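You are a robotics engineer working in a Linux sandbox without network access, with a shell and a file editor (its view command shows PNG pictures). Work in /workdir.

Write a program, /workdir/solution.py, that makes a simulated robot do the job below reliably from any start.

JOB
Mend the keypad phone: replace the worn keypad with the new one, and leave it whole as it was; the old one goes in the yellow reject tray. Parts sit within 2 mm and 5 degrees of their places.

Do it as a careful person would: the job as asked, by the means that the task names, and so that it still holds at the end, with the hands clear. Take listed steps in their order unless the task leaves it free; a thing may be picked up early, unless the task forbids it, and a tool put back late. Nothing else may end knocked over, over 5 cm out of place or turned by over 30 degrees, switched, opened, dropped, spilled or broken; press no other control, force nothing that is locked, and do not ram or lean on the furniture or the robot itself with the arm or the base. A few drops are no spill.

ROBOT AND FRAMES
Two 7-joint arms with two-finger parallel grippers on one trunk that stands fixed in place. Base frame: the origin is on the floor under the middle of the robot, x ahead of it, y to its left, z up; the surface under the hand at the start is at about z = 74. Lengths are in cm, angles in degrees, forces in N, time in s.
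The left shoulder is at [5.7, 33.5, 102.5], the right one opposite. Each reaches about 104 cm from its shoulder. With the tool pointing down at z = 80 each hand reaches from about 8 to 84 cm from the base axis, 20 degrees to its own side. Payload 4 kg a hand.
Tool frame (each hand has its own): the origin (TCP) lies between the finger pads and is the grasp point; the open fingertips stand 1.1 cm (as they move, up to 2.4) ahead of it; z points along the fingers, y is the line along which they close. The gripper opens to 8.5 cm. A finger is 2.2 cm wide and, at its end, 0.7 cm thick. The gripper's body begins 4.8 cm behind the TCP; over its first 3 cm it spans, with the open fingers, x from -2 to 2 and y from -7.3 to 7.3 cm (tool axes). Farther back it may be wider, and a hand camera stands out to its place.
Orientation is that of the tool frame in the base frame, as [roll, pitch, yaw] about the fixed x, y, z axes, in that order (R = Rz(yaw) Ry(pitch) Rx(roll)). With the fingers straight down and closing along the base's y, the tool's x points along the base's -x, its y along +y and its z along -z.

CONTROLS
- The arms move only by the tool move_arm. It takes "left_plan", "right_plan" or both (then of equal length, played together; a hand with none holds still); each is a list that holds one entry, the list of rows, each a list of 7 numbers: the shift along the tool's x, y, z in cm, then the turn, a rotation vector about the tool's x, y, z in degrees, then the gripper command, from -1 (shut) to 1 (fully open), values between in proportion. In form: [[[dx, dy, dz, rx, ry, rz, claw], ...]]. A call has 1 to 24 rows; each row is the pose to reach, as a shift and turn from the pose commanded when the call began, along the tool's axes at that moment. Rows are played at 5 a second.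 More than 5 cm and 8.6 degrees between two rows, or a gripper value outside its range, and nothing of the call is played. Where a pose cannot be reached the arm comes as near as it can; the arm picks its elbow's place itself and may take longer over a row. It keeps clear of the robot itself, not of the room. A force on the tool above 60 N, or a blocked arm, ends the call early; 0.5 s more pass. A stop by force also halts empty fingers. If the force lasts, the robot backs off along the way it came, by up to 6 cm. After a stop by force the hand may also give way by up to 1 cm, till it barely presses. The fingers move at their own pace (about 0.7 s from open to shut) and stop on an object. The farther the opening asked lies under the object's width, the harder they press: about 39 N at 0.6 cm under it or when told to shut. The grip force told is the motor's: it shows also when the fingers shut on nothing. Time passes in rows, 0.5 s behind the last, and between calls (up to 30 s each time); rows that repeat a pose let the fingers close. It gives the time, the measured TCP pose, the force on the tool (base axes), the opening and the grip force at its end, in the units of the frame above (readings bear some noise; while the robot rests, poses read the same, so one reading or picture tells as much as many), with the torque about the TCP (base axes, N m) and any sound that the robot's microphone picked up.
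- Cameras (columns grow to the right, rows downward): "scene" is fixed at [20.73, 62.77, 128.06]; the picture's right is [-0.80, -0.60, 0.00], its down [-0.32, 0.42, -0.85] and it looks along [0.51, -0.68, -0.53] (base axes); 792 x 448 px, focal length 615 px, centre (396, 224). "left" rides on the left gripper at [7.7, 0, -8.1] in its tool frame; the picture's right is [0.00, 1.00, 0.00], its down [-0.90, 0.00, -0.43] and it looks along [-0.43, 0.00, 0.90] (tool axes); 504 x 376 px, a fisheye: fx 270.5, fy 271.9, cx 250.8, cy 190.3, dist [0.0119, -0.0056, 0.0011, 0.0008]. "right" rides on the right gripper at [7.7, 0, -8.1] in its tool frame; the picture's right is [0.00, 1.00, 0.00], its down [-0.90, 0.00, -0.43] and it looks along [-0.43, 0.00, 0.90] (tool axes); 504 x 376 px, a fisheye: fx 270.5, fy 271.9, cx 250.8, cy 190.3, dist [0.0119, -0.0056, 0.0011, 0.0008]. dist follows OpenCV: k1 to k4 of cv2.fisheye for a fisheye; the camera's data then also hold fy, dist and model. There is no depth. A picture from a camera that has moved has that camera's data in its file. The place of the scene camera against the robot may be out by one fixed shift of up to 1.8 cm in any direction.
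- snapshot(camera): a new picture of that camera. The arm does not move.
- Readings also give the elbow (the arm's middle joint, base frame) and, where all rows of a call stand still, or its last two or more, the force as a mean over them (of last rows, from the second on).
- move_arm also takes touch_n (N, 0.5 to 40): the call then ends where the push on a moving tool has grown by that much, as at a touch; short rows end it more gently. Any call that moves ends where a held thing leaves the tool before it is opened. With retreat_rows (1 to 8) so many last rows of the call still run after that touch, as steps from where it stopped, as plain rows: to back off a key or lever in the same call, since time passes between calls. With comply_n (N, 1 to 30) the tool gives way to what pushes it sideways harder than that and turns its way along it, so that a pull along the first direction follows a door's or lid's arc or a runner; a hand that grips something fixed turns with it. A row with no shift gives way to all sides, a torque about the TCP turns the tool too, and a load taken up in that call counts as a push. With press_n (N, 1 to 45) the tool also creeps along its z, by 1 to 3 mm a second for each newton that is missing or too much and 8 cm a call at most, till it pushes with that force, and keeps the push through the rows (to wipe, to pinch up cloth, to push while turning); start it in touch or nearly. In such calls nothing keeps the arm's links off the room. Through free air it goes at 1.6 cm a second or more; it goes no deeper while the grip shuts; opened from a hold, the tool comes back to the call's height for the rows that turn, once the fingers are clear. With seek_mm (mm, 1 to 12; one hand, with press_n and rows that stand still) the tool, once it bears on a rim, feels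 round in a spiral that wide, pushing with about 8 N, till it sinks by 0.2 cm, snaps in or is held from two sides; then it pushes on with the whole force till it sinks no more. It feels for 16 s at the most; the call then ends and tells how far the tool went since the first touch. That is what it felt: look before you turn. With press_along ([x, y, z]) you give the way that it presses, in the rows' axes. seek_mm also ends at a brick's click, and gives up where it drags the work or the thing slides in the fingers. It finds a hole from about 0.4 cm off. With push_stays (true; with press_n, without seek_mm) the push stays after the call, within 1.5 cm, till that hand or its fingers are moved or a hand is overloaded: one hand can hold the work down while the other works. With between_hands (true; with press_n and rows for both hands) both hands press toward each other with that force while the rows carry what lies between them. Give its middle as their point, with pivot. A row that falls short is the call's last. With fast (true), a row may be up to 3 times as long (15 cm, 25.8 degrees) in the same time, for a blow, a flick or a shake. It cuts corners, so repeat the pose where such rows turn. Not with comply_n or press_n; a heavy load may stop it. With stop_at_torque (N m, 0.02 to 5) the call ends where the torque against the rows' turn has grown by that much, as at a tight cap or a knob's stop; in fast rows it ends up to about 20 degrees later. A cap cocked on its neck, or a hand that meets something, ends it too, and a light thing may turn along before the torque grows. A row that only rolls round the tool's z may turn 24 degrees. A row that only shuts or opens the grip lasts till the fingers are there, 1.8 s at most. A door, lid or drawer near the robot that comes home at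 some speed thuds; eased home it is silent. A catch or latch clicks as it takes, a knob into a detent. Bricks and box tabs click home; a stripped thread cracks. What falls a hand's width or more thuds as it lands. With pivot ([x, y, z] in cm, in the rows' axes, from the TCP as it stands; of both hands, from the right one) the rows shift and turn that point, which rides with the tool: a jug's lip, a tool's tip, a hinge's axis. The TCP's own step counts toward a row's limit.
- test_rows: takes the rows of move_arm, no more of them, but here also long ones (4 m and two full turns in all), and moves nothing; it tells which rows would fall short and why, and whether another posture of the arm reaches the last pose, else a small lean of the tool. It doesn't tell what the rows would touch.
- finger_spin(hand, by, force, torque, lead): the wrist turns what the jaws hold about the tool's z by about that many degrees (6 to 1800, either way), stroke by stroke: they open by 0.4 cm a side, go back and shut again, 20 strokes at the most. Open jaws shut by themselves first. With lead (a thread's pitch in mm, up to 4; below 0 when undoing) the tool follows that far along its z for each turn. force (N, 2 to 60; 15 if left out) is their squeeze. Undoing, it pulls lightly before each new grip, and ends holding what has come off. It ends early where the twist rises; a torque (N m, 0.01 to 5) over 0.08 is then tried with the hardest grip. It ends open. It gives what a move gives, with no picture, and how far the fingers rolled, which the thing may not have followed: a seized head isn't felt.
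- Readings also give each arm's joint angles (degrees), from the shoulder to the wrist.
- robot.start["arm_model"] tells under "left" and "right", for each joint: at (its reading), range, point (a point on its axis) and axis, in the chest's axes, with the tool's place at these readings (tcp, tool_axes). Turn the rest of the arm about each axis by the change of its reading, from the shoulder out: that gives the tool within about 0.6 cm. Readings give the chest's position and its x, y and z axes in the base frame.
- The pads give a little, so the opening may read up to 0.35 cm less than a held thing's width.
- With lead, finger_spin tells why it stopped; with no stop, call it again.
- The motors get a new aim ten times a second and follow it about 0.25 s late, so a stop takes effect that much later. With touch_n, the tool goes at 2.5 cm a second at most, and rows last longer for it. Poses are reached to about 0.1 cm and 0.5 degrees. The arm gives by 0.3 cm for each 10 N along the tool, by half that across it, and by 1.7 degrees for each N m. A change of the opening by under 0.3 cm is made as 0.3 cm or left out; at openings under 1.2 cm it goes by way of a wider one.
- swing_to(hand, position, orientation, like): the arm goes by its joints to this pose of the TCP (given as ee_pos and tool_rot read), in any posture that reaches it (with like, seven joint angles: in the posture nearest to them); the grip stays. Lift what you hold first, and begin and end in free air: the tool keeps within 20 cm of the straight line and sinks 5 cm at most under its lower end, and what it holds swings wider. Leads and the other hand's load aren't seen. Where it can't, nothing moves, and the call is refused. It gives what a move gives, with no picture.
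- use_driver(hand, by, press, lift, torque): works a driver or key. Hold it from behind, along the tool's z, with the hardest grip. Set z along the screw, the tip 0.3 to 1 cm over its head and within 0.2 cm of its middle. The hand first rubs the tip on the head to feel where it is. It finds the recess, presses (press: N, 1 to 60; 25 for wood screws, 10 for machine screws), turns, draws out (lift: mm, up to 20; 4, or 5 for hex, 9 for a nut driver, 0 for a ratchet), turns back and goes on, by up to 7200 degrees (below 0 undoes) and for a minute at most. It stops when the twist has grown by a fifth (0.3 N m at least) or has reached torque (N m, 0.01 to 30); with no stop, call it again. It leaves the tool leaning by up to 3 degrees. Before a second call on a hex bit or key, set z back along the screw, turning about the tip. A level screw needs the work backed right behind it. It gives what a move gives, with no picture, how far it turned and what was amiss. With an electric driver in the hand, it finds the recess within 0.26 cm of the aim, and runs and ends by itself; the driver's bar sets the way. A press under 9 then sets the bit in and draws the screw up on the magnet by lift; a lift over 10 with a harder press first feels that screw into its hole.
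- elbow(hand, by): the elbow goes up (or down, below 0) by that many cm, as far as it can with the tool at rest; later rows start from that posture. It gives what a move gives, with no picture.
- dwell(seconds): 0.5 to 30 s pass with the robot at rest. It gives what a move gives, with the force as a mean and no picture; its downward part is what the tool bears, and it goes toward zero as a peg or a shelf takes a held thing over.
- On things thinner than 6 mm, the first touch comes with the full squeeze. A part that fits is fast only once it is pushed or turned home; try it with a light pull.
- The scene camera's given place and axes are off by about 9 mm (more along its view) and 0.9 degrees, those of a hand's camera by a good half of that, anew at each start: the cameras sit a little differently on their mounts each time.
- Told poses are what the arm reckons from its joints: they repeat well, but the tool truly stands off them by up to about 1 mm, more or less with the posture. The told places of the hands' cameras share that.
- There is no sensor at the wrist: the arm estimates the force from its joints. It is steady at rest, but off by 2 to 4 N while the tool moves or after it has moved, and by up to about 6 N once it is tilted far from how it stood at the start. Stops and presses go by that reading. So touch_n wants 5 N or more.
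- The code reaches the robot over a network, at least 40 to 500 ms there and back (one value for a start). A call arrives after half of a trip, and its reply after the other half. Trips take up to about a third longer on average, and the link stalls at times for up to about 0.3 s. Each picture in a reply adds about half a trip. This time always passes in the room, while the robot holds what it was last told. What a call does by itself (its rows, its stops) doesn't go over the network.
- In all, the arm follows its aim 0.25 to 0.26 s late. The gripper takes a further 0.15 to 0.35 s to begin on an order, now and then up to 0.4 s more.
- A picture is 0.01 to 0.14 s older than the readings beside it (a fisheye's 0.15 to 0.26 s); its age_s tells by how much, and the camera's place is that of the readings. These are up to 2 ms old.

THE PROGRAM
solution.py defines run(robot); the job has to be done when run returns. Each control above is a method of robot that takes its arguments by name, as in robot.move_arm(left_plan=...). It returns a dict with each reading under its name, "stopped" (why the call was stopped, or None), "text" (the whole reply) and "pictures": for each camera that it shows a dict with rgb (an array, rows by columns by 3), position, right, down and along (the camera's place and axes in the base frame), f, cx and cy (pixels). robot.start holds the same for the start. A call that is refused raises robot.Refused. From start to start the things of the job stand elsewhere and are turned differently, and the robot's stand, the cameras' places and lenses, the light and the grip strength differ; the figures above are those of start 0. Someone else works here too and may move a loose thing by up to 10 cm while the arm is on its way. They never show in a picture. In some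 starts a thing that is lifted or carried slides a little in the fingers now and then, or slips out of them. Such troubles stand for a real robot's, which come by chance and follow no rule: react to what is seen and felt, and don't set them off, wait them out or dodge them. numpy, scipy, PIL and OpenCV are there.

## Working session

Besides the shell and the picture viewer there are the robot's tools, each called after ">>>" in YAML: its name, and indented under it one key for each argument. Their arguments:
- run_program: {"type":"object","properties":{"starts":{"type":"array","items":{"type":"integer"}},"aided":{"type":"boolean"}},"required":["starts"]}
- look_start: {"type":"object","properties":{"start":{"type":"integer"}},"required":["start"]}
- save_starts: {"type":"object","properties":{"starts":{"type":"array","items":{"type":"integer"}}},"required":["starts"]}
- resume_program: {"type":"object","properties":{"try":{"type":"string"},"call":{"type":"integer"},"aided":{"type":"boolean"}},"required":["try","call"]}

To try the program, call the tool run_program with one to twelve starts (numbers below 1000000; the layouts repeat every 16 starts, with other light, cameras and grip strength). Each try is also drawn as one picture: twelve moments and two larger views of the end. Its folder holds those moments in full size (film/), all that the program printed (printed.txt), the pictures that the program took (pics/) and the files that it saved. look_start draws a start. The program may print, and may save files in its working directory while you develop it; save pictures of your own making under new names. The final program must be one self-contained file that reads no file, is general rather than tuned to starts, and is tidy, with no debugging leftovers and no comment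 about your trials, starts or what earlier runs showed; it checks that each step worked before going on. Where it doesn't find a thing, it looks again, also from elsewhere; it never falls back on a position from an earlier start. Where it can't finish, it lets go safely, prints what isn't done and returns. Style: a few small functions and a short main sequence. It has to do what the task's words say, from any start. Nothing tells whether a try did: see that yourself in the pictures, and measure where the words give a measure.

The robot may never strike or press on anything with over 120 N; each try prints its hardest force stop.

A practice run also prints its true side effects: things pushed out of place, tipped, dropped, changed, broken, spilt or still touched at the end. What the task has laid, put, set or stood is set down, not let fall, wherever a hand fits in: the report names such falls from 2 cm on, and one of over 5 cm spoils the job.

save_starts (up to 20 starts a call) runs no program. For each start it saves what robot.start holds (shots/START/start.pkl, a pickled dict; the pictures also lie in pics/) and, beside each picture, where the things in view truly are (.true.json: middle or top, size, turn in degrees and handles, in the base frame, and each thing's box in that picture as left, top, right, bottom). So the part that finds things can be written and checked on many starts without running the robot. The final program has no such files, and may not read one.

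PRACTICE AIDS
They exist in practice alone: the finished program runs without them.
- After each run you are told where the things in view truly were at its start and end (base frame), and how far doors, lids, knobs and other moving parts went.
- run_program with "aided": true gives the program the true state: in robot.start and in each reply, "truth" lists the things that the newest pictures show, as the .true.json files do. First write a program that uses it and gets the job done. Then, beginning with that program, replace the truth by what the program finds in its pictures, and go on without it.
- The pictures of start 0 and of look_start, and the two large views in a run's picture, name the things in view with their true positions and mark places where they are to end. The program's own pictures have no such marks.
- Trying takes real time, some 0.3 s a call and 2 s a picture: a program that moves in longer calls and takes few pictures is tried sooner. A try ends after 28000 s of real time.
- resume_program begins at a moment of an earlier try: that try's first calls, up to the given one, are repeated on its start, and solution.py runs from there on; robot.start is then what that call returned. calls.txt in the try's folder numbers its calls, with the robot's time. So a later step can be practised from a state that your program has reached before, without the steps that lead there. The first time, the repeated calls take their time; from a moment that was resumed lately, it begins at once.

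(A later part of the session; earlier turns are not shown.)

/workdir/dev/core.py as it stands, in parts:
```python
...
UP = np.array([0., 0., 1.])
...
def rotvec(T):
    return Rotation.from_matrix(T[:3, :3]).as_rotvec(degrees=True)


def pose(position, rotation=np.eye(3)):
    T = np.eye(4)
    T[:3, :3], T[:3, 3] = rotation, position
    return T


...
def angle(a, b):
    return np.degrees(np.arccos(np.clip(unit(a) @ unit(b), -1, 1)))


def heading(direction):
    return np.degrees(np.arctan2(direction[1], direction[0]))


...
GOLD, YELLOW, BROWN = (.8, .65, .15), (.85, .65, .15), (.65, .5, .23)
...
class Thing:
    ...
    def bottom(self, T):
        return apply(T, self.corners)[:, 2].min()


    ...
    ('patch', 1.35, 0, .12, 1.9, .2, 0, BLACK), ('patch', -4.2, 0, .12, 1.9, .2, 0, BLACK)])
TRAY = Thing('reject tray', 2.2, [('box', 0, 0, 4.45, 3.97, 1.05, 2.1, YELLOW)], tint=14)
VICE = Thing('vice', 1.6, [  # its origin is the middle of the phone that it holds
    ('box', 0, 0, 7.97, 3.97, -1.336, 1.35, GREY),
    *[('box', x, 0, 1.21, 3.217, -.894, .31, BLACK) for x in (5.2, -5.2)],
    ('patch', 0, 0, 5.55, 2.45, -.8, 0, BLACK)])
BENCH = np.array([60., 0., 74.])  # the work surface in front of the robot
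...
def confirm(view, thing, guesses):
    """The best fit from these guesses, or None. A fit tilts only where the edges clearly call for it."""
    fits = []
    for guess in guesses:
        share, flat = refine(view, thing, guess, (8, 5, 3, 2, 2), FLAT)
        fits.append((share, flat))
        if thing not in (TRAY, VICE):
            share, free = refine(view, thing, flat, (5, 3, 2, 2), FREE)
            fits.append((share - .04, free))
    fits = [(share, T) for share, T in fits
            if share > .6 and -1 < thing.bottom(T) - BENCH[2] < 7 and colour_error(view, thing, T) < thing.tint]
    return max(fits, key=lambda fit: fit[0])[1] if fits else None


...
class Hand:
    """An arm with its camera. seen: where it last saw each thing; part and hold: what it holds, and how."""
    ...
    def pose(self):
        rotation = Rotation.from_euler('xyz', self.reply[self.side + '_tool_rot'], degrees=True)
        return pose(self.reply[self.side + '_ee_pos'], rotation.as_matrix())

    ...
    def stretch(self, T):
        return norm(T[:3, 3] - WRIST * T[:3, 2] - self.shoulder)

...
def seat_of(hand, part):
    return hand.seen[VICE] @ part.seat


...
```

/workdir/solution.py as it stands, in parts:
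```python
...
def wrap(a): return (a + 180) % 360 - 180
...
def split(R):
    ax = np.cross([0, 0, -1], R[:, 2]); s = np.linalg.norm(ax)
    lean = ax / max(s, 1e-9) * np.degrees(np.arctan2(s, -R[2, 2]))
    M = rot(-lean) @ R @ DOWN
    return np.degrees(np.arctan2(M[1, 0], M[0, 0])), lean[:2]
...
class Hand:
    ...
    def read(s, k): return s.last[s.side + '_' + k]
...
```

```bash
cd /workdir/dev && python3 - <<'E'
s = open('core.py').read()
s = s.replace("[('box', 0, 0, 4.45, 3.97, 1.05, 2.1, YELLOW)]", "[('box', 0, 0, 4.49, 4.01, .83, 1.58, YELLOW)]")
s = s.replace("-1 < thing.bottom(T) - BENCH[2] < 7", "-3 < T[2, 3] - BENCH[2] < 8")
open('core.py','w').write(s)
E
cat > wrap.py <<'E'


# ================================================================ DEVELOPMENT WRAPPER (not part of the final program)
import builtins, pickle, time, traceback
np.set_printoptions(precision=2, suppress=True, linewidth=220)
_log = open('log.txt', 'w'); _S = dict(t=0, truth={}, calls=0, pics=[], stage='', hand=None)
_NAMES = {'battery': 'slim battery', 'reject tray': 'yellow reject tray', 'vice': 'phone vice'}
def log(*a): builtins.print('%6.1f #%d' % (_S['t'], _S['calls']), *a, file=_log, flush=True)
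def print(*a): log('PRINT', *a); builtins.print(*a)
class _Proxy:
    def __init__(s, r): s.r, s.start, s.Refused, s.j = r, r.start, r.Refused, {}
    def __getattr__(s, name):
        def call(**kw):
            if name == 'move_arm' and 'FAULT' in globals(): kw = FAULT(s, kw) or kw
            r = getattr(s.r, name)(**kw); _S['calls'] += 1; _S['t'] = r.get('t', _S['t'])
            if 'truth' in r and name == 'snapshot': _S['truth'] = {t['name']: t for t in r['truth']}
            ex = [l for l in r['text'].split('\n') if any(k in l for k in ('heard', 'reach', 'left the tool', 'short', 'seek', 'first touch'))]
            if ex and name != 'snapshot': log('   !!', ex)
            if r.get('stopped') and 'touch_n' not in kw: log('   !! stopped', r['stopped'])
            for side in ('left', 'right'):
                if side + '_joint angles' in r: s.j.setdefault(side, []).append(r[side + '_joint angles'])
            return r
        return call
def _truth(thing):
    t = _S['truth'].get(_NAMES.get(thing.name, thing.name))
    return t and '%s %s %s' % (t['centre'], t['yaw'], t['tilt'])
def _desc(T): return None if T is None else '%s yaw %.1f tilt %.1f' % (T[:3, 3], heading(T[:, 0]), angle(T[:3, 2], UP))
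def _spy(owner, name, after):
    f = getattr(owner, name) if owner else globals()[name]
    def g(*a, **k):
        r = f(*a, **k); after(r, *a, **k); return r
    setattr(owner, name, g) if owner else globals().__setitem__(name, g)
_Q = []
_spy(None, 'refine', lambda r, *a: _Q.append(r))
def _q(T):
    q = next((s for s, U in _Q if U is T), max([s for s, _ in _Q] or [0])); _Q.clear(); return 'q %.2f' % q
def _seen(kind):
    def after(r, view, thing, *a):
        log('  ', kind, thing.name, _desc(r), _q(r), '| true', _truth(thing), '| pic', len(_S['pics']) - 1)
        _S['pics'][-1]['jobs'].append((kind, thing.name, a, r, view.mount))
    return after
_spy(None, 'find', _seen('find')); _spy(None, 'track', _seen('track'))
_spy(Hand, 'look', lambda v, h: _S['pics'].append(dict(pic=v.lens, tool=v.tool, mount=v.mount, w=v.opening, truth=_S['truth'], t=_S['t'], jobs=[], side=h.side)))
_spy(Hand, 'touch_down', lambda r, h, goal, **k: log('   touch_down gap %.2f' % r, 'xy err', (h.pose - goal)[:2, 3], h.reply[h.side + '_ft_force'], 'lean %.0f' % angle(goal[:3, 2], -UP), 'stretch %.1f' % h.stretch(goal), 'stopped' if h.reply['stopped'] else 'free'))
_spy(Hand, 'release', lambda r, h: log('   release at', h.pose[:3, 3]))
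_spy(None, 'calibrate', lambda r, h: log('calibrated', h.side, h.mount[:3, 3], h.mount[:3, 2], _desc(h.seen[VICE])))
_spy(None, 'pick', lambda r, h, p, g: log('PICK', p.name, 'w', h.width, 'hold', h.hold[:3, 3], rotvec(h.hold @ np.diag([1, -1, -1, 1])), 'stretch %.1f' % h.stretch(h.pose)))
def _arr(r, h, p, g):
    if g is VICE and norm((h.seen[p] - seat_of(h, p))[:3, 3]) < 2:
        e = inv(seat_of(h, p)) @ h.seen[p]; log('SEAT', p.name, r, e[:3, 3], rotvec(e))
    elif r: log('DONE', p.name)
_spy(None, 'arrived', _arr)
_ch = check_hold
def check_hold(h):
    a = h.hold; r = _ch(h); d = inv(a) @ h.hold; log('   hold', h.part.name, r, d[:3, 3], rotvec(d), 'w', h.width); return r
_ini = Hand.__init__
def _init(h, *a): _ini(h, *a); _S[h.side] = h
Hand.__init__ = _init
_run = run
def run(robot):
    p = _Proxy(robot); t0 = time.process_time()
    try: (MAIN if 'MAIN' in globals() else _run)(p)
    except Exception: log('EXC', traceback.format_exc())
    for side, j in p.j.items(): log('joints', side, np.min(j, 0), np.max(j, 0))
    log('END cpu %.0f pics %d' % (time.process_time() - t0, len(_S['pics'])))
    pickle.dump(_S['pics'], open('pics.pkl', 'wb'))
E
cat > build.sh <<'E'
#!/bin/bash
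# build.sh [extra files...]  -> dev solution.py
cd /workdir/dev && cat core.py wrap.py "$@" > ../solution.py
E
chmod +x build.sh && ./build.sh && python3 -c "import ast;ast.parse(open('/workdir/solution.py').read())"
```

```text
(no output)
```

>>> run_program:
  starts: [0,1]
  aided: true

```text
start 0: the program ran to its end; ended at 673 s after 310 calls; force stops 0; side effects: none; picture: runs/020_start0/film.png
truly, at the start (base frame, cm): new keypad middle [59.5, 26.5, 75.7], turned -90.0 degrees; front shell middle [60.5, 11.5, 77.0], turned -90.0 degrees; back shell middle [60.5, 11.5, 77.6], turned -90.0 degrees; tray top [69.0, -7.5, 75.0], turned -90.0 degrees; yellow reject tray middle [69.0, -7.5, 75.7], turned -90.0 degrees; phone vice middle [60.5, 10.3, 75.7], turned -90.0 degrees; green job board middle [63.5, 11.5, 74.6], turned -90.0 degrees
truly, at the end (base frame, cm): new keypad middle [59.5, 26.5, 75.7], turned -90.0 degrees; circuit board middle [46.7, 11.4, 74.4], turned -90.0 degrees; slim battery middle [46.5, -1.5, 74.3], turned -89.0 degrees; front shell middle [60.5, 11.5, 77.0], turned -90.0 degrees; back shell middle [46.6, 24.5, 74.8], turned -90.0 degrees; worn keypad middle [37.5, 11.5, 74.4], turned -90.0 degrees; tray top [69.2, -7.6, 75.0], turned -90.0 degrees; phone vice middle [60.5, 10.3, 75.7], turned -90.0 degrees; green job board middle [63.5, 11.5, 74.6], turned -90.0 degrees; yellow reject tray middle [69.2, -7.6, 75.7], turned -90.0 degrees
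Not done: the worn keypad does not get there.

start 1: the program ran to its end; ended at 725 s after 356 calls; force stops 0; side effects: none; picture: runs/020_start1/film.png
truly, at the start (base frame, cm): new keypad middle [69.5, 11.5, 75.7], turned -90.0 degrees; front shell middle [70.5, -3.5, 77.0], turned -90.0 degrees; back shell middle [70.5, -3.5, 77.6], turned -90.0 degrees; tray top [79.0, -22.5, 75.0], turned -90.0 degrees; phone vice middle [70.5, -4.7, 75.7], turned -90.0 degrees; yellow reject tray middle [79.0, -22.5, 75.7], turned -90.0 degrees; green job board middle [73.5, -3.5, 74.6], turned -90.0 degrees
truly, at the end (base frame, cm): new keypad middle [70.6, -0.6, 76.8], turned -90.0 degrees; front shell middle [70.6, -3.5, 77.0], turned -90.0 degrees; back shell middle [70.6, -3.4, 77.6], turned 90.0 degrees; worn keypad middle [78.8, -22.3, 75.4], turned 8.0 degrees; tray top [79.0, -22.5, 75.0], turned -90.0 degrees; phone vice middle [70.6, -4.7, 75.7], turned -90.0 degrees; green job board middle [73.5, -3.5, 74.6], turned -90.0 degrees; yellow reject tray middle [79.0, -22.5, 75.7], turned -90.0 degrees; keypad leaflet middle [95.9, 0.0, 87.3], turned -90.0 degrees; microfibre cloth middle [48.4, 61.1, 75.8], its own corners [[45.5, 64.6, 74.1], [41.1, 54.6, 74.1], [46.4, 54.7, 74.1], [59.2, 68.7, 74.1]], 35% lying open
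Starting over: the worn keypad slipped out.
Starting over: the worn keypad slipped out.
Starting over: the battery slipped out.
Starting over: the battery slipped out.
Not done: the back shell does not snap home.
```

```bash
cd /workdir/runs && head -90 020_start0/log.txt | cut -c1-190; tail -4 020_start0/log.txt
```

```text
  10.9 #4    find back shell [60.15 11.52 77.64] yaw -90.9 tilt 3.1 q 0.77 | true [60.5, 11.5, 77.6] -90.0 0 | pic 0
  19.0 #6    find back shell [60.13 11.56 77.19] yaw -90.2 tilt 0.7 q 1.00 | true [60.5, 11.5, 77.6] -90.0 0 | pic 1
  23.6 #8    track back shell [60.43 11.81 77.15] yaw -90.4 tilt 0.0 q 0.97 | true [60.5, 11.5, 77.6] -90.0 0 | pic 2
  27.4 #10    track back shell [60.12 11.5  77.17] yaw -90.3 tilt 0.0 q 0.98 | true [60.5, 11.5, 77.6] -90.0 0 | pic 3
  31.2 #12    track back shell [60.5  11.24 77.17] yaw -90.3 tilt 0.0 q 0.94 | true [60.5, 11.5, 77.6] -90.0 0 | pic 4
  35.0 #14    track back shell [60.73 11.61 77.18] yaw -90.3 tilt 0.0 q 1.00 | true [60.5, 11.5, 77.6] -90.0 0 | pic 5
  48.1 #18    touch_down gap 1.36 xy err [-0.02 -0.07] [-0.2, -1.0, 2.2] lean 0 stretch 59.2 stopped
  48.1 #18 calibrated left [ 7.73 -0.45 -8.39] [-0.44  0.01  0.9 ] [60.44 11.53 77.6 ] yaw -89.4 tilt 0.0
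  53.2 #21    find new keypad [59.3  26.58 75.5 ] yaw -89.4 tilt 0.0 q 0.96 | true [59.5, 26.5, 75.7] -90.0 0 | pic 6
  59.0 #23    find reject tray [69.41 -7.53 75.33] yaw 90.3 tilt 0.0 q 0.85 | true [69.0, -7.5, 75.7] -90.0 0 | pic 7
  66.5 #25    find back shell [60.44 11.52 77.58] yaw -89.5 tilt 0.0 q 0.99 | true [60.5, 11.5, 77.6] -90.0 0 | pic 8
  76.8 #30    !! ['heard: pop']
  76.8 #30 PICK back shell w 4.79 hold [-0.03  0.    1.6 ] [-0.1  -0.3  -0.05] stretch 59.5
  80.2 #33    track back shell [46.35 24.58 79.48] yaw -89.5 tilt 0.8 q 0.92 | true [46.4, 24.5, 79.6] -90.0 1 | pic 9
  80.2 #33    hold back shell True [-0.03 -0.01 -0.05] [0.   0.   0.07] w 4.79
  87.3 #35    touch_down gap -0.12 xy err [0.04 0.01] [-1.4, -0.4, 5.7] lean 0 stretch 42.0 free
  89.1 #36    release at [46.44 24.53 76.2 ]
  91.7 #39    find back shell [46.5  24.52 74.7 ] yaw -89.5 tilt 0.0 q 1.00 | true [46.6, 24.5, 74.8] -90.0 0 | pic 10
  91.7 #39 DONE back shell
  95.7 #41    find battery [60.41 12.89 77.9 ] yaw -89.4 tilt 0.0 q 0.93 | true [60.5, 12.9, 77.9] -90.0 0 | pic 11
 105.4 #46 PICK battery w 3.4 hold [0.   0.   2.16] [0.1  0.1  0.14] stretch 59.3
 107.8 #48    track battery [46.36 -1.37 78.87] yaw -89.1 tilt 0.5 q 0.70 | true [46.4, -1.4, 79.0] -90.0 1 | pic 12
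 107.8 #48    hold battery True [-0.08  0.   -0.12] [0.  0.  0.3] w 3.4
 114.7 #50    touch_down gap -0.08 xy err [-0.01  0.06] [-0.9, -1.7, 2.2] lean 0 stretch 53.9 stopped
 116.4 #51    release at [46.44 -1.48 76.49]
 119.4 #54    find battery [46.44 -1.44 74.27] yaw -89.0 tilt 0.0 q 0.92 | true [46.5, -1.5, 74.3] -89.0 0 | pic 13
 119.4 #54 DONE battery
 123.1 #56    find circuit board [60.46 11.48 77.64] yaw -89.3 tilt 0.0 q 0.92 | true [60.5, 11.5, 77.6] -90.0 0 | pic 14
 133.0 #61 PICK circuit board w 3.99 hold [-0.05  0.    2.  ] [-0.1   0.1  -0.06] stretch 59.7
 136.0 #64    track circuit board [46.37 11.63 79.04] yaw -88.9 tilt 0.3 q 0.87 | true [46.5, 11.5, 79.2] -90.0 0 | pic 15
 136.0 #64    hold circuit board True [-0.08 -0.01 -0.15] [ 0.   -0.    0.31] w 3.99
 142.9 #66    touch_down gap -0.14 xy err [ 0.04 -0.07] [-1.9, -0.8, 1.5] lean 0 stretch 46.6 free
 144.8 #67    release at [46.47 11.36 76.34]
 147.3 #70    find circuit board [46.62 11.45 74.25] yaw -89.1 tilt 0.0 q 0.97 | true [46.7, 11.4, 74.4] -90.0 0 | pic 16
 147.3 #70 DONE circuit board
 155.6 #73    find reject tray [69.01 -8.28 74.84] yaw -89.4 tilt 0.0 q 0.89 | true [69.0, -7.5, 75.7] -90.0 0 | pic 17
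 164.0 #76    find worn keypad [60.44 14.39 76.76] yaw -89.3 tilt 0.0 q 0.98 | true [60.5, 14.4, 76.8] -90.0 0 | pic 18
 174.3 #81 PICK worn keypad w 3.83 hold [-0.    0.    2.32] [ 0.1 -0.1  0. ] stretch 58.6
 178.0 #84    find reject tray [69.1  -6.76 74.53] yaw 90.4 tilt 0.0 q 0.75 | true [69.0, -7.5, 75.7] -90.0 0 | pic 19
 181.0 #86    track worn keypad [69.08 -6.72 79.33] yaw -32.3 tilt 5.8 q 0.89 | true [69.2, -6.7, 79.4] -33.0 6 | pic 20
 181.0 #86    hold worn keypad True [-0.06 -0.01 -0.03] [-0.    0.    0.01] w 3.83
 187.1 #88    touch_down gap 1.02 xy err [ 0.08 -0.02] [-3.4, 0.3, 0.7] lean 6 stretch 71.8 stopped
 192.0 #91    track worn keypad [37.41 11.66 78.98] yaw -89.3 tilt 0.1 q 0.90 | true [37.5, 11.6, 79.1] -90.0 0 | pic 21
 192.0 #91    hold worn keypad True [-0.02 -0.   -0.03] [-0.  -0.   0.2] w 3.83
 198.8 #93    touch_down gap -0.18 xy err [ 0.14 -0.  ] [-2.4, -0.4, 3.9] lean 0 stretch 39.0 free
 200.6 #94    release at [37.56 11.46 76.49]
 208.5 #98    find reject tray [69.04 -8.43 74.76] yaw -89.5 tilt 0.0 q 0.92 | true [69.0, -7.5, 75.7] -90.0 0 | pic 22
 216.9 #101    find worn keypad [37.57 11.52 74.23] yaw -89.0 tilt 0.0 q 0.99 | true [37.6, 11.4, 74.4] -90.0 0 | pic 23
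 228.6 #106 PICK worn keypad w 3.83 hold [-0.06  0.    2.22] [0.2  0.1  0.04] stretch 39.3
 233.1 #109    find reject tray [69.15 -6.75 74.47] yaw 90.5 tilt 0.0 q 0.74 | true [69.0, -7.5, 75.7] -90.0 0 | pic 24
 236.0 #111    track worn keypad [69.15 -6.62 79.44] yaw -31.9 tilt 6.3 q 0.89 | true [69.2, -6.6, 79.6] -32.0 6 | pic 25
 236.0 #111    hold worn keypad True [ 0.02 -0.02  0.04] [0.   0.   0.41] w 3.83
 241.8 #113    touch_down gap 1.07 xy err [ 0.03 -0.07] [-0.2, -2.0, 1.4] lean 6 stretch 71.8 stopped
 246.7 #116    track worn keypad [37.45 11.6  79.24] yaw -89.3 tilt 0.2 q 0.88 | true [37.5, 11.5, 79.3] -90.0 0 | pic 26
 246.7 #116    hold worn keypad True [-0.    0.   -0.01] [0.   0.   0.08] w 3.83
 253.8 #118    touch_down gap -0.17 xy err [-0.06  0.  ] [-0.9, -0.5, 5.9] lean 0 stretch 38.9 free
 256.0 #119    release at [37.36 11.51 76.45]
 264.0 #123    find reject tray [69.56 -7.52 75.7 ] yaw 90.6 tilt 0.0 q 0.80 | true [69.1, -7.5, 75.7] -90.0 0 | pic 27
 272.2 #126    find worn keypad [37.36 11.55 74.3 ] yaw -89.4 tilt 0.0 q 0.99 | true [37.4, 11.5, 74.4] -90.0 0 | pic 28
 284.1 #131 PICK worn keypad w 3.83 hold [0.01 0.   2.32] [-0.2  -0.    0.03] stretch 38.9
 288.6 #134    find reject tray [69.11 -6.79 74.32] yaw -89.5 tilt 0.0 q 0.77 | true [69.1, -7.5, 75.7] -90.0 0 | pic 29
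 291.4 #136    track worn keypad [69.16 -6.78 79.41] yaw -31.6 tilt 5.7 q 0.88 | true [69.2, -6.7, 79.5] -32.0 6 | pic 30
 291.4 #136    hold worn keypad True [ 0.   -0.01 -0.04] [0.   0.   0.43] w 3.83
 297.4 #138    touch_down gap 1.19 xy err [ 0.06 -0.06] [-0.4, -0.9, 1.2] lean 6 stretch 71.7 stopped
 302.3 #141    track worn keypad [37.44 11.68 79.07] yaw -89.5 tilt 0.2 q 0.90 | true [37.5, 11.6, 79.2] -90.0 0 | pic 31
 302.3 #141    hold worn keypad True [-0.02 -0.   -0.02] [0.   0.   0.14] w 3.83
 309.2 #143    touch_down gap -0.15 xy err [ 0.04 -0.07] [-1.1, 0.3, 3.0] lean 0 stretch 38.9 free
 310.9 #144    release at [37.51 11.45 76.43]
 316.7 #147    find reject tray [69.23 -6.92 75.07] yaw 90.3 tilt 0.0 q 0.77 | true [69.1, -7.5, 75.7] -90.0 0 | pic 32
 323.8 #150    find worn keypad [37.51 11.43 74.23] yaw -88.9 tilt 0.0 q 1.00 | true [37.6, 11.4, 74.4] -90.0 0 | pic 33
 335.7 #155 PICK worn keypad w 3.83 hold [0.04 0.   2.27] [-0.4   0.1   0.16] stretch 39.0
 340.2 #158    find reject tray [68.96 -7.19 74.74] yaw 1.0 tilt 0.0 q 0.66 | true [69.1, -7.5, 75.7] -90.0 0 | pic 34
 343.1 #160    track worn keypad [68.9  -7.17 79.38] yaw -32.5 tilt 5.8 q 0.90 | true [69.0, -7.1, 79.5] -33.0 6 | pic 35
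 343.1 #160    hold worn keypad True [-0.   -0.01  0.04] [-0.    0.    0.28] w 3.83
 349.0 #162    touch_down gap 0.80 xy err [0.04 0.04] [-2.2, -0.4, 3.2] lean 6 stretch 71.8 stopped
 354.0 #165    track worn keypad [37.4  11.48 79.18] yaw -89.3 tilt 0.6 q 0.91 | true [37.4, 11.4, 79.3] -90.0 1 | pic 36
 354.0 #165    hold worn keypad True [-0.02 -0.   -0.02] [-0.    0.    0.06] w 3.83
 361.0 #167    touch_down gap -0.15 xy err [-0.01 -0.03] [-1.3, -1.7, 4.4] lean 0 stretch 38.9 free
 363.0 #168    release at [37.43 11.52 76.53]
 368.0 #171    find reject tray [69.   -7.42 75.43] yaw 90.5 tilt 0.0 q 0.90 | true [69.1, -7.5, 75.7] -90.0 0 | pic 37
 373.3 #173    find worn keypad [37.46 11.47 74.28] yaw -89.1 tilt 0.0 q 0.99 | true [37.5, 11.4, 74.4] -90.0 0 | pic 38
 383.7 #177 PICK worn keypad w 3.83 hold [0.02 0.   2.3 ] [-0.2  -0.1  -0.09] stretch 39.0
 388.2 #180    find reject tray None q 0.58 | true [69.1, -7.5, 75.7] -90.0 0 | pic 39
 392.9 #182    track worn keypad [37.34 11.46 79.31] yaw -89.1 tilt 0.9 q 0.90 | true [37.4, 11.4, 79.4] -90.0 1 | pic 40
 392.9 #182    hold worn keypad True [-0.05 -0.02 -0.02] [-0.    0.    0.13] w 3.83
 399.6 #184    touch_down gap -0.14 xy err [0.09 0.01] [-0.4, -0.6, 0.7] lean 0 stretch 39.0 stopped
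 401.4 #185    release at [37.54 11.51 76.6 ]
 409.5 #189    find reject tray [69.19 -6.85 76.39] yaw 90.5 tilt 0.0 q 0.73 | true [69.1, -7.5, 75.7] -90.0 0 | pic 41
 417.6 #192    find worn keypad [37.55 11.51 74.27] yaw -89.4 tilt 0.0 q 0.97 | true [37.6, 11.5, 74.4] -90.0 0 | pic 42
 427.6 #196 PICK worn keypad w 3.83 hold [-0.01  0.    2.3 ] [0.2  0.4  0.06] stretch 39.3
 668.9 #307 PRINT Not done: the worn keypad does not get there.
 672.8 #310 joints left [ -65.8   18.4 -100.3   20.9  -21.5   25.6 -131.3] [ 38.2  76.4  22.1 118.9  57.5  92.1 160.3]
 672.8 #310 joints right [ -65.9   41.9 -103.5   86.5   41.8   91.6  143. ] [ -65.5   47.2 -100.1   98.4   46.4  101.6  148. ]
 672.8 #310 END cpu 64 pics 66
```

```bash
cd /workdir/runs && cat 020_start1/log.txt | grep -v "find vice" | cut -c1-210
```

```text
   9.8 #4    find back shell [69.04 -3.37 79.22] yaw -97.4 tilt 10.3 q 0.74 | true [70.5, -3.5, 77.6] -90.0 0 | pic 0
  31.0 #8    find back shell [70.71 -3.89 77.49] yaw -90.3 tilt 0.0 q 0.97 | true [70.5, -3.5, 77.6] -90.0 0 | pic 1
  41.0 #11    track back shell [69.98 -3.62 77.47] yaw -89.8 tilt 0.0 q 0.86 | true [70.5, -3.5, 77.6] -90.0 0 | pic 2
  44.6 #13    track back shell None q 0.46 | true [70.5, -3.5, 77.6] -90.0 0 | pic 3
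  48.3 #15    track back shell [70.95 -3.27 77.42] yaw -90.1 tilt 0.0 q 0.93 | true [70.5, -3.5, 77.6] -90.0 0 | pic 4
  51.8 #17    track back shell [70.66 -3.93 77.5 ] yaw -90.1 tilt 0.0 q 1.00 | true [70.5, -3.5, 77.6] -90.0 0 | pic 5
  61.0 #21    touch_down gap 1.11 xy err [-0.05 -0.02] [-0.3, 0.3, 0.0] lean 0 stretch 71.8 stopped
  61.0 #21 calibrated right [ 7.2   0.05 -8.33] [-0.43  0.01  0.9 ] [70.49 -3.44 77.65] yaw -89.8 tilt 0.0
  71.0 #25    find new keypad [69.72 11.73 75.48] yaw -89.5 tilt 0.0 q 0.96 | true [69.5, 11.5, 75.7] -90.0 0 | pic 6
  76.6 #27    find reject tray None q 0.74 | true [79.0, -22.5, 75.7] -90.0 0 | pic 7
  82.6 #29    find reject tray None q 0.71 | true [79.0, -22.5, 75.7] -90.0 0 | pic 8
  89.6 #31    find reject tray [ 79.35 -22.39  75.18] yaw 90.4 tilt 0.0 q 0.97 | true [79.0, -22.5, 75.7] -90.0 0 | pic 9
 102.1 #34    find back shell [70.48 -3.47 77.7 ] yaw -89.8 tilt 0.0 q 0.99 | true [70.5, -3.5, 77.6] -90.0 0 | pic 10
 111.6 #39    !! ['heard: pop']
 111.6 #39 PICK back shell w 4.8 hold [-0.    0.    1.52] [ 0.1  -0.1   0.01] stretch 71.9
 114.9 #42    track back shell [ 56.56 -16.42  79.49] yaw -89.8 tilt 0.1 q 0.93 | true [56.5, -16.5, 79.4] -90.0 0 | pic 11
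 114.9 #42    hold back shell True [-0.03  0.   -0.06] [0.   0.   0.02] w 4.8
 121.6 #44    touch_down gap 0.01 xy err [ 0.03 -0.02] [-0.8, 2.1, -0.4] lean 0 stretch 53.6 stopped
 123.2 #45    release at [ 56.52 -16.5   76.41]
 125.5 #48    find back shell [ 56.49 -16.47  74.82] yaw -90.0 tilt 0.0 q 1.00 | true [56.5, -16.5, 74.8] -90.0 0 | pic 12
 125.5 #48 DONE back shell
 129.3 #50    find battery [70.49 -2.05 77.98] yaw -89.9 tilt 0.0 q 0.97 | true [70.5, -2.1, 77.9] -90.0 0 | pic 13
 138.6 #55 PICK battery w 3.41 hold [-0.02  0.    2.19] [0.   1.8  0.25] stretch 72.2
 140.9 #57    track battery [56.44  9.58 79.09] yaw -89.9 tilt 3.4 q 0.79 | true [56.5, 9.5, 79.0] -90.0 4 | pic 14
 140.9 #57    hold battery True [-0.03  0.   -0.09] [ 0.   -0.    0.11] w 3.41
 147.2 #59    touch_down gap -0.00 xy err [0.09 0.01] [-0.5, 1.4, 2.3] lean 2 stretch 67.3 free
 149.1 #60    release at [56.56  9.58 76.72]
 151.8 #63    find battery [56.58  9.57 74.24] yaw -89.7 tilt 0.0 q 0.96 | true [56.6, 9.5, 74.3] -90.0 0 | pic 15
 151.8 #63 DONE battery
 155.5 #65    find circuit board [70.5  -3.42 77.73] yaw -89.8 tilt 0.0 q 0.93 | true [70.5, -3.5, 77.6] -90.0 0 | pic 16
 165.3 #70 PICK circuit board w 4.01 hold [0.04 0.   1.87] [ 0.2  -0.1  -0.14] stretch 72.0
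 168.3 #73    track circuit board [56.41 -3.44 79.01] yaw -89.9 tilt 0.1 q 0.80 | true [56.5, -3.5, 79.0] -90.0 0 | pic 17
 168.3 #73    hold circuit board True [-0.    0.   -0.09] [-0.    0.   -0.15] w 4.01
 175.0 #75    touch_down gap -0.03 xy err [0.08 0.04] [-2.2, 0.4, 4.9] lean 0 stretch 59.1 free
 177.1 #76    release at [56.55 -3.38 76.36]
 179.4 #79    find circuit board [56.54 -3.42 74.4 ] yaw -89.9 tilt 0.0 q 0.98 | true [56.5, -3.5, 74.4] -90.0 0 | pic 18
 179.4 #79 DONE circuit board
 188.4 #83    find reject tray [ 79.01 -22.43  75.78] yaw 90.0 tilt 0.0 q 0.88 | true [79.0, -22.5, 75.7] -90.0 0 | pic 19
 196.2 #86    find worn keypad [70.51 -0.49 76.88] yaw -89.7 tilt 0.0 q 1.00 | true [70.5, -0.6, 76.8] -90.0 0 | pic 20
 205.4 #91 PICK worn keypad w 3.89 hold [0.07 0.   2.45] [-0.2   3.7  -0.01] stretch 72.2
 207.2 #93    !! ['stopped in row 1 (right hand): the held thing left the tool; the commanded pose is now the measured one']
 207.2 #93    !! stopped stopped in row 1 (right hand): the held thing left the tool; the commanded pose is now the measured one
 207.2 #93 PRINT Starting over: the worn keypad slipped out.
 215.0 #97    find reject tray [ 79.11 -22.27  74.28] yaw 0.1 tilt 0.0 q 0.88 | true [79.0, -22.5, 75.7] -90.0 0 | pic 21
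 222.7 #100    find worn keypad [70.48 -0.52 76.81] yaw -89.3 tilt 0.0 q 0.99 | true [70.5, -0.6, 76.8] -89.0 0 | pic 22
 232.0 #105 PICK worn keypad w 3.89 hold [0.02 0.   2.49] [-0.1   4.3   0.02] stretch 72.0
 234.8 #107    !! ['stopped in row 6 (right hand): the held thing left the tool; the commanded pose is now the measured one']
 234.8 #107    !! stopped stopped in row 6 (right hand): the held thing left the tool; the commanded pose is now the measured one
 234.8 #107 PRINT Starting over: the worn keypad slipped out.
 238.6 #110    find reject tray [ 79.01 -22.47  75.96] yaw 90.3 tilt 0.0 q 0.90 | true [79.0, -22.5, 75.7] -90.0 0 | pic 23
 242.3 #112    find worn keypad [71.35 -5.3  77.62] yaw -69.7 tilt 0.0 q 0.97 | true [71.4, -5.4, 77.6] -70.0 0 | pic 24
 245.2 #114    find worn keypad [71.32 -5.3  77.55] yaw -69.6 tilt 0.0 q 0.98 | true [71.4, -5.4, 77.6] -70.0 0 | pic 25
 254.6 #119 PICK worn keypad w 3.84 hold [-0.03  0.    2.4 ] [-0.2  -0.1   0.03] stretch 71.8
 258.4 #122    find reject tray [ 78.73 -22.32  75.54] yaw 90.4 tilt 0.0 q 0.72 | true [79.0, -22.5, 75.7] -90.0 0 | pic 26
 261.0 #124    track worn keypad [ 78.78 -22.25  79.25] yaw 8.9 tilt 3.7 q 0.90 | true [78.8, -22.3, 79.3] 9.0 4 | pic 27
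 261.0 #124    hold worn keypad True [0.05 0.   0.07] [-0.    0.    0.04] w 3.84
 267.4 #126    touch_down gap 0.09 xy err [ 0.06 -0.02] [-1.5, 0.8, 5.0] lean 4 stretch 71.7 free
 269.4 #127    release at [ 78.59 -22.37  77.83]
 273.7 #130    find reject tray [ 79.01 -22.43  75.68] yaw 90.0 tilt 0.0 q 0.74 | true [79.0, -22.5, 75.7] -90.0 0 | pic 28
 278.1 #132    find worn keypad [ 78.68 -22.3   75.09] yaw 8.4 tilt 0.0 q 0.93 | true [78.8, -22.4, 75.4] 8.0 0 | pic 29
 278.1 #132 DONE worn keypad
 287.8 #137    find new keypad [69.5  11.56 75.71] yaw -89.7 tilt 0.0 q 1.00 | true [69.5, 11.5, 75.7] -90.0 0 | pic 31
 298.3 #142 PICK new keypad w 3.84 hold [0.04 0.   2.42] [ 0.09 19.7  -0.03] stretch 72.5
 305.8 #146    track new keypad [47.47 -3.46 80.44] yaw 90.6 tilt 39.5 q 0.87 | true [47.5, -3.5, 80.4] 90.0 40 | pic 32
 305.8 #146    hold new keypad True [-0.05  0.   -0.02] [ 0.   -0.    0.11] w 3.84
 312.1 #148    touch_down gap -0.22 xy err [0.01 0.01] [-0.8, 1.0, 2.7] lean 20 stretch 46.0 free
 313.8 #149    release at [47.5  -4.3  77.75]
 321.7 #154    find new keypad [47.47 -2.76 74.28] yaw 90.8 tilt 0.0 q 0.95 | true [47.5, -2.8, 74.4] 91.0 0 | pic 34
 332.6 #159 PICK new keypad w 3.84 hold [-0.04  0.    2.28] [ 0.4  -0.1  -0.26] stretch 51.9
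 336.3 #162    track new keypad [70.53 -6.28 79.12] yaw 89.9 tilt 0.2 q 0.91 | true [70.5, -6.3, 79.1] 90.0 1 | pic 35
 336.3 #162    hold new keypad True [0.03 0.   0.1 ] [ 0.    0.   -0.39] w 3.84
 341.3 #165    touch_down gap 0.69 xy err [0.01 0.04] [-1.1, 1.0, 0.8] lean 0 stretch 70.3 stopped
 358.6 #166    !! ['the right tool went since the first touch: [-0.07, 0.0, 0.0]']
 360.6 #167    release at [70.41 -6.28 79.77]
 366.1 #172    find new keypad [70.43 -6.29 77.64] yaw 89.4 tilt 0.0 q 0.98 | true [70.4, -6.3, 77.6] 89.0 0 | pic 37
 366.1 #172 SEAT new keypad False [0.02 0.05 0.77] [-0.   -0.   -0.66]
 375.6 #177 PICK new keypad w 3.84 hold [0.04 0.   2.28] [0.   0.1  0.37] stretch 70.7
 377.7 #180    track new keypad [70.41 -6.31 79.07] yaw 90.1 tilt 0.1 q 0.90 | true [70.4, -6.4, 79.1] 90.0 0 | pic 38
 377.7 #180    hold new keypad True [-0.    0.   -0.02] [0.   0.   0.18] w 3.84
 382.6 #183    touch_down gap 0.75 xy err [0.02 0.02] [-1.5, -1.0, -1.2] lean 0 stretch 70.6 stopped
 399.8 #184    !! ['the right tool went since the first touch: [-0.03, -0.04, 0.0]']
 401.9 #185    release at [70.47 -6.4  79.91]
 406.9 #190    find new keypad [70.49 -6.37 77.59] yaw 89.1 tilt 0.0 q 0.98 | true [70.5, -6.4, 77.6] 89.0 0 | pic 40
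 416.8 #195 PICK new keypad w 3.84 hold [-0.01  0.    2.38] [0.31 4.   0.36] stretch 71.6
 424.3 #199    track new keypad [70.52 -0.6  78.95] yaw -89.2 tilt 3.7 q 0.93 | true [70.5, -0.6, 79.0] -89.0 4 | pic 41
 424.3 #199    hold new keypad True [-0.03 -0.01 -0.19] [-0.43 -3.81  0.62] w 3.84
 430.7 #202    touch_down gap -0.07 xy err [-0.04  0.01] [-1.0, -2.8, 2.5] lean 8 stretch 70.9 free
 432.1 #203    release at [70.47 -0.95 79.17]
 437.4 #208    find new keypad [70.47 -0.6  76.86] yaw -90.0 tilt 0.0 q 0.96 | true [70.5, -0.6, 76.8] -90.0 0 | pic 43
 448.3 #214 PICK new keypad w 3.89 hold [-0.04  0.    2.44] [-0.2   4.    0.08] stretch 72.0
 455.8 #218    track new keypad [70.55 -6.35 79.12] yaw 90.2 tilt 0.4 q 0.90 | true [70.5, -6.4, 79.1] 90.0 1 | pic 44
 455.8 #218    hold new keypad True [0.01 0.01 0.06] [-0.    0.   -0.11] w 3.89
 460.8 #221    touch_down gap 0.79 xy err [0.03 0.01] [-3.2, 0.9, 0.3] lean 4 stretch 71.6 stopped
 478.0 #222    !! ['the right tool went since the first touch: [-0.03, -0.03, 0.01]']
 480.1 #223    release at [70.52 -6.17 80.05]
 485.6 #228    find new keypad [70.49 -6.39 77.64] yaw 90.8 tilt 0.0 q 0.99 | true [70.5, -6.4, 77.6] 91.0 0 | pic 46
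 495.0 #233 PICK new keypad w 3.89 hold [-0.    0.    2.39] [-0.2   3.9  -0.07] stretch 71.7
 502.5 #237    track new keypad [70.48 -0.54 79.05] yaw -90.1 tilt 0.0 q 0.91 | true [70.5, -0.6, 79.1] -90.0 1 | pic 47
 502.5 #237    hold new keypad True [-0.01  0.01 -0.06] [-0.   -0.   -0.31] w 3.84
 508.9 #240    touch_down gap -0.00 xy err [0.01 0.03] [-2.2, -0.2, 3.6] lean 4 stretch 71.9 free
 511.0 #241    release at [70.5  -0.73 79.29]
 516.4 #246    find new keypad [70.61 -0.49 76.91] yaw -89.5 tilt 0.0 q 1.00 | true [70.5, -0.6, 76.8] -90.0 0 | pic 49
 516.4 #246 SEAT new keypad True [-0.09  0.12  0.03] [ 0.   -0.01  0.34]
 522.6 #250    find circuit board [56.54 -3.42 74.36] yaw -89.9 tilt 0.0 q 0.98 | true [56.5, -3.5, 74.4] -90.0 0 | pic 51
 532.1 #254 PICK circuit board w 4.01 hold [0.04 0.   1.95] [0.3  0.1  0.12] stretch 59.3
 539.6 #258    track circuit board [70.45 -3.42 79.28] yaw 90.3 tilt 0.3 q 0.77 | true [70.5, -3.5, 79.2] 90.0 0 | pic 52
 539.6 #258    hold circuit board True [0.03 0.   0.12] [-0.    0.    0.08] w 4.01
 546.4 #261    touch_down gap -0.03 xy err [-0.01  0.02] [-1.2, 1.3, 3.5] lean 0 stretch 71.6 free
 548.5 #262    release at [70.47 -3.49 79.51]
 553.8 #267    find circuit board [70.48 -3.42 77.71] yaw 89.9 tilt 0.0 q 0.93 | true [70.5, -3.5, 77.6] 90.0 0 | pic 54
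 553.8 #267 SEAT circuit board True [0.02 0.02 0.02] [-0.    0.   -0.15]
 564.4 #272    find battery [56.56  9.52 74.31] yaw -89.7 tilt 0.0 q 0.98 | true [56.6, 9.5, 74.3] -90.0 0 | pic 56
 575.0 #277 PICK battery w 3.41 hold [-0.02  0.    2.23] [-0.    2.   -0.04] stretch 66.1
 578.5 #280    track battery [70.47 -2.03 79.01] yaw -89.7 tilt 0.1 q 0.77 | true [70.5, -2.1, 79.0] -90.0 0 | pic 57
 578.5 #280    hold battery True [-0.02 -0.   -0.01] [ 0.   -0.   -0.04] w 3.41
 584.5 #283    touch_down gap 0.29 xy err [0.06 0.01] [-0.4, 1.5, 0.7] lean 2 stretch 71.9 stopped
 601.8 #284    !! ['the right tool went since the first touch: [-0.15, -0.21, -0.01]']
 603.8 #285    release at [70.42 -2.27 80.46]
 609.2 #290    find battery [70.43 -2.19 78.29] yaw -91.1 tilt 4.8 q 0.93 | true [70.4, -2.2, 78.1] -91.0 6 | pic 59
 618.6 #295 PICK battery w 3.41 hold [0.01 0.   2.26] [-0.12 -2.82  0.24] stretch 71.8
 624.9 #298    track battery [70.46 -4.73 78.89] yaw 90.4 tilt 0.2 q 0.80 | true [70.5, -4.8, 78.8] 90.0 1 | pic 60
 624.9 #298    hold battery True [ 0.02 -0.01 -0.05] [ 0.   -0.    0.18] w 3.41
 627.1 #300    !! ['stopped in row 3 (right hand): the held thing left the tool; the commanded pose is now the measured one']
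 627.1 #300 PRINT Starting over: the battery slipped out.
 632.4 #305    find battery [71.75 -4.78 78.14] yaw 91.2 tilt 6.5 q 0.84 | true [71.8, -4.8, 78.1] 91.0 6 | pic 62
 632.4 #305 SEAT battery False [ 0.05 -1.23  0.13] [-6.45  0.49  1.16]
 641.9 #310 PICK battery w 3.41 hold [-0.06  0.    2.14] [-0.15 -0.8   0.3 ] stretch 69.2
 643.1 #312    track battery [70.51 -4.81 79.01] yaw 90.1 tilt 1.8 q 0.78 | true [70.5, -4.9, 78.9] 90.0 0 | pic 63
 643.1 #312    hold battery True [0.05 0.01 0.02] [ 0.82 -1.9   0.2 ] w 3.41
 645.5 #314    !! ['stopped in row 3 (right hand): the held thing left the tool; the commanded pose is now the measured one']
 645.5 #314 PRINT Starting over: the battery slipped out.
 650.7 #319    find battery [70.54 -4.86 78.02] yaw 90.1 tilt 0.0 q 0.94 | true [70.5, -4.9, 77.9] 90.0 0 | pic 65
 650.7 #319 SEAT battery True [-0.   -0.03  0.05] [-0.   -0.    0.02]
 661.1 #324    find back shell [ 56.51 -16.49  74.84] yaw -90.0 tilt 0.0 q 0.99 | true [56.5, -16.5, 74.8] -90.0 0 | pic 67
 672.5 #329 PICK back shell w 4.8 hold [0.01 0.   1.6 ] [0.2  0.1  0.13] stretch 53.9
 680.2 #333    track back shell [70.52 -3.37 79.56] yaw 90.4 tilt 0.2 q 0.92 | true [70.5, -3.5, 79.5] 90.0 0 | pic 68
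 680.2 #333    hold back shell True [0.02 0.   0.02] [-0.    0.    0.11] w 4.8
 686.9 #336    touch_down gap 0.15 xy err [0.03 0.04] [-2.0, 0.1, 5.5] lean 0 stretch 71.6 free
 688.7 #337    release at [70.49 -3.44 79.4 ]
 694.0 #342    find back shell [70.48 -3.41 77.82] yaw 89.9 tilt 0.0 q 0.98 | true [70.5, -3.5, 77.7] 90.0 0 | pic 70
 694.0 #342 SEAT back shell True [0.06 0.04 0.09] [-0.   -0.   -0.19]
 705.1 #346    touch_down gap 0.99 xy err [ 0.   -0.04] [-0.6, 0.8, 0.1] lean 0 stretch 71.8 stopped
 718.1 #352    touch_down gap 0.85 xy err [ 0.   -0.02] [-1.5, 0.5, -0.3] lean 0 stretch 71.8 stopped
 720.4 #353 PRINT Not done: the back shell does not snap home.
 725.0 #356 joints left [ -66.1   31.3 -103.4   57.3   25.    77.4  118.3] [ 10.   58.8 -52.7  98.3  53.2 101.8 148. ]
 725.0 #356 joints right [ -66.1   43.  -100.4   17.6   -9.5   31.1 -134.7] [ 43.4  76.7   8.1 103.8  46.3  94.3 146.4]
 725.0 #356 END cpu 90 pics 71
```

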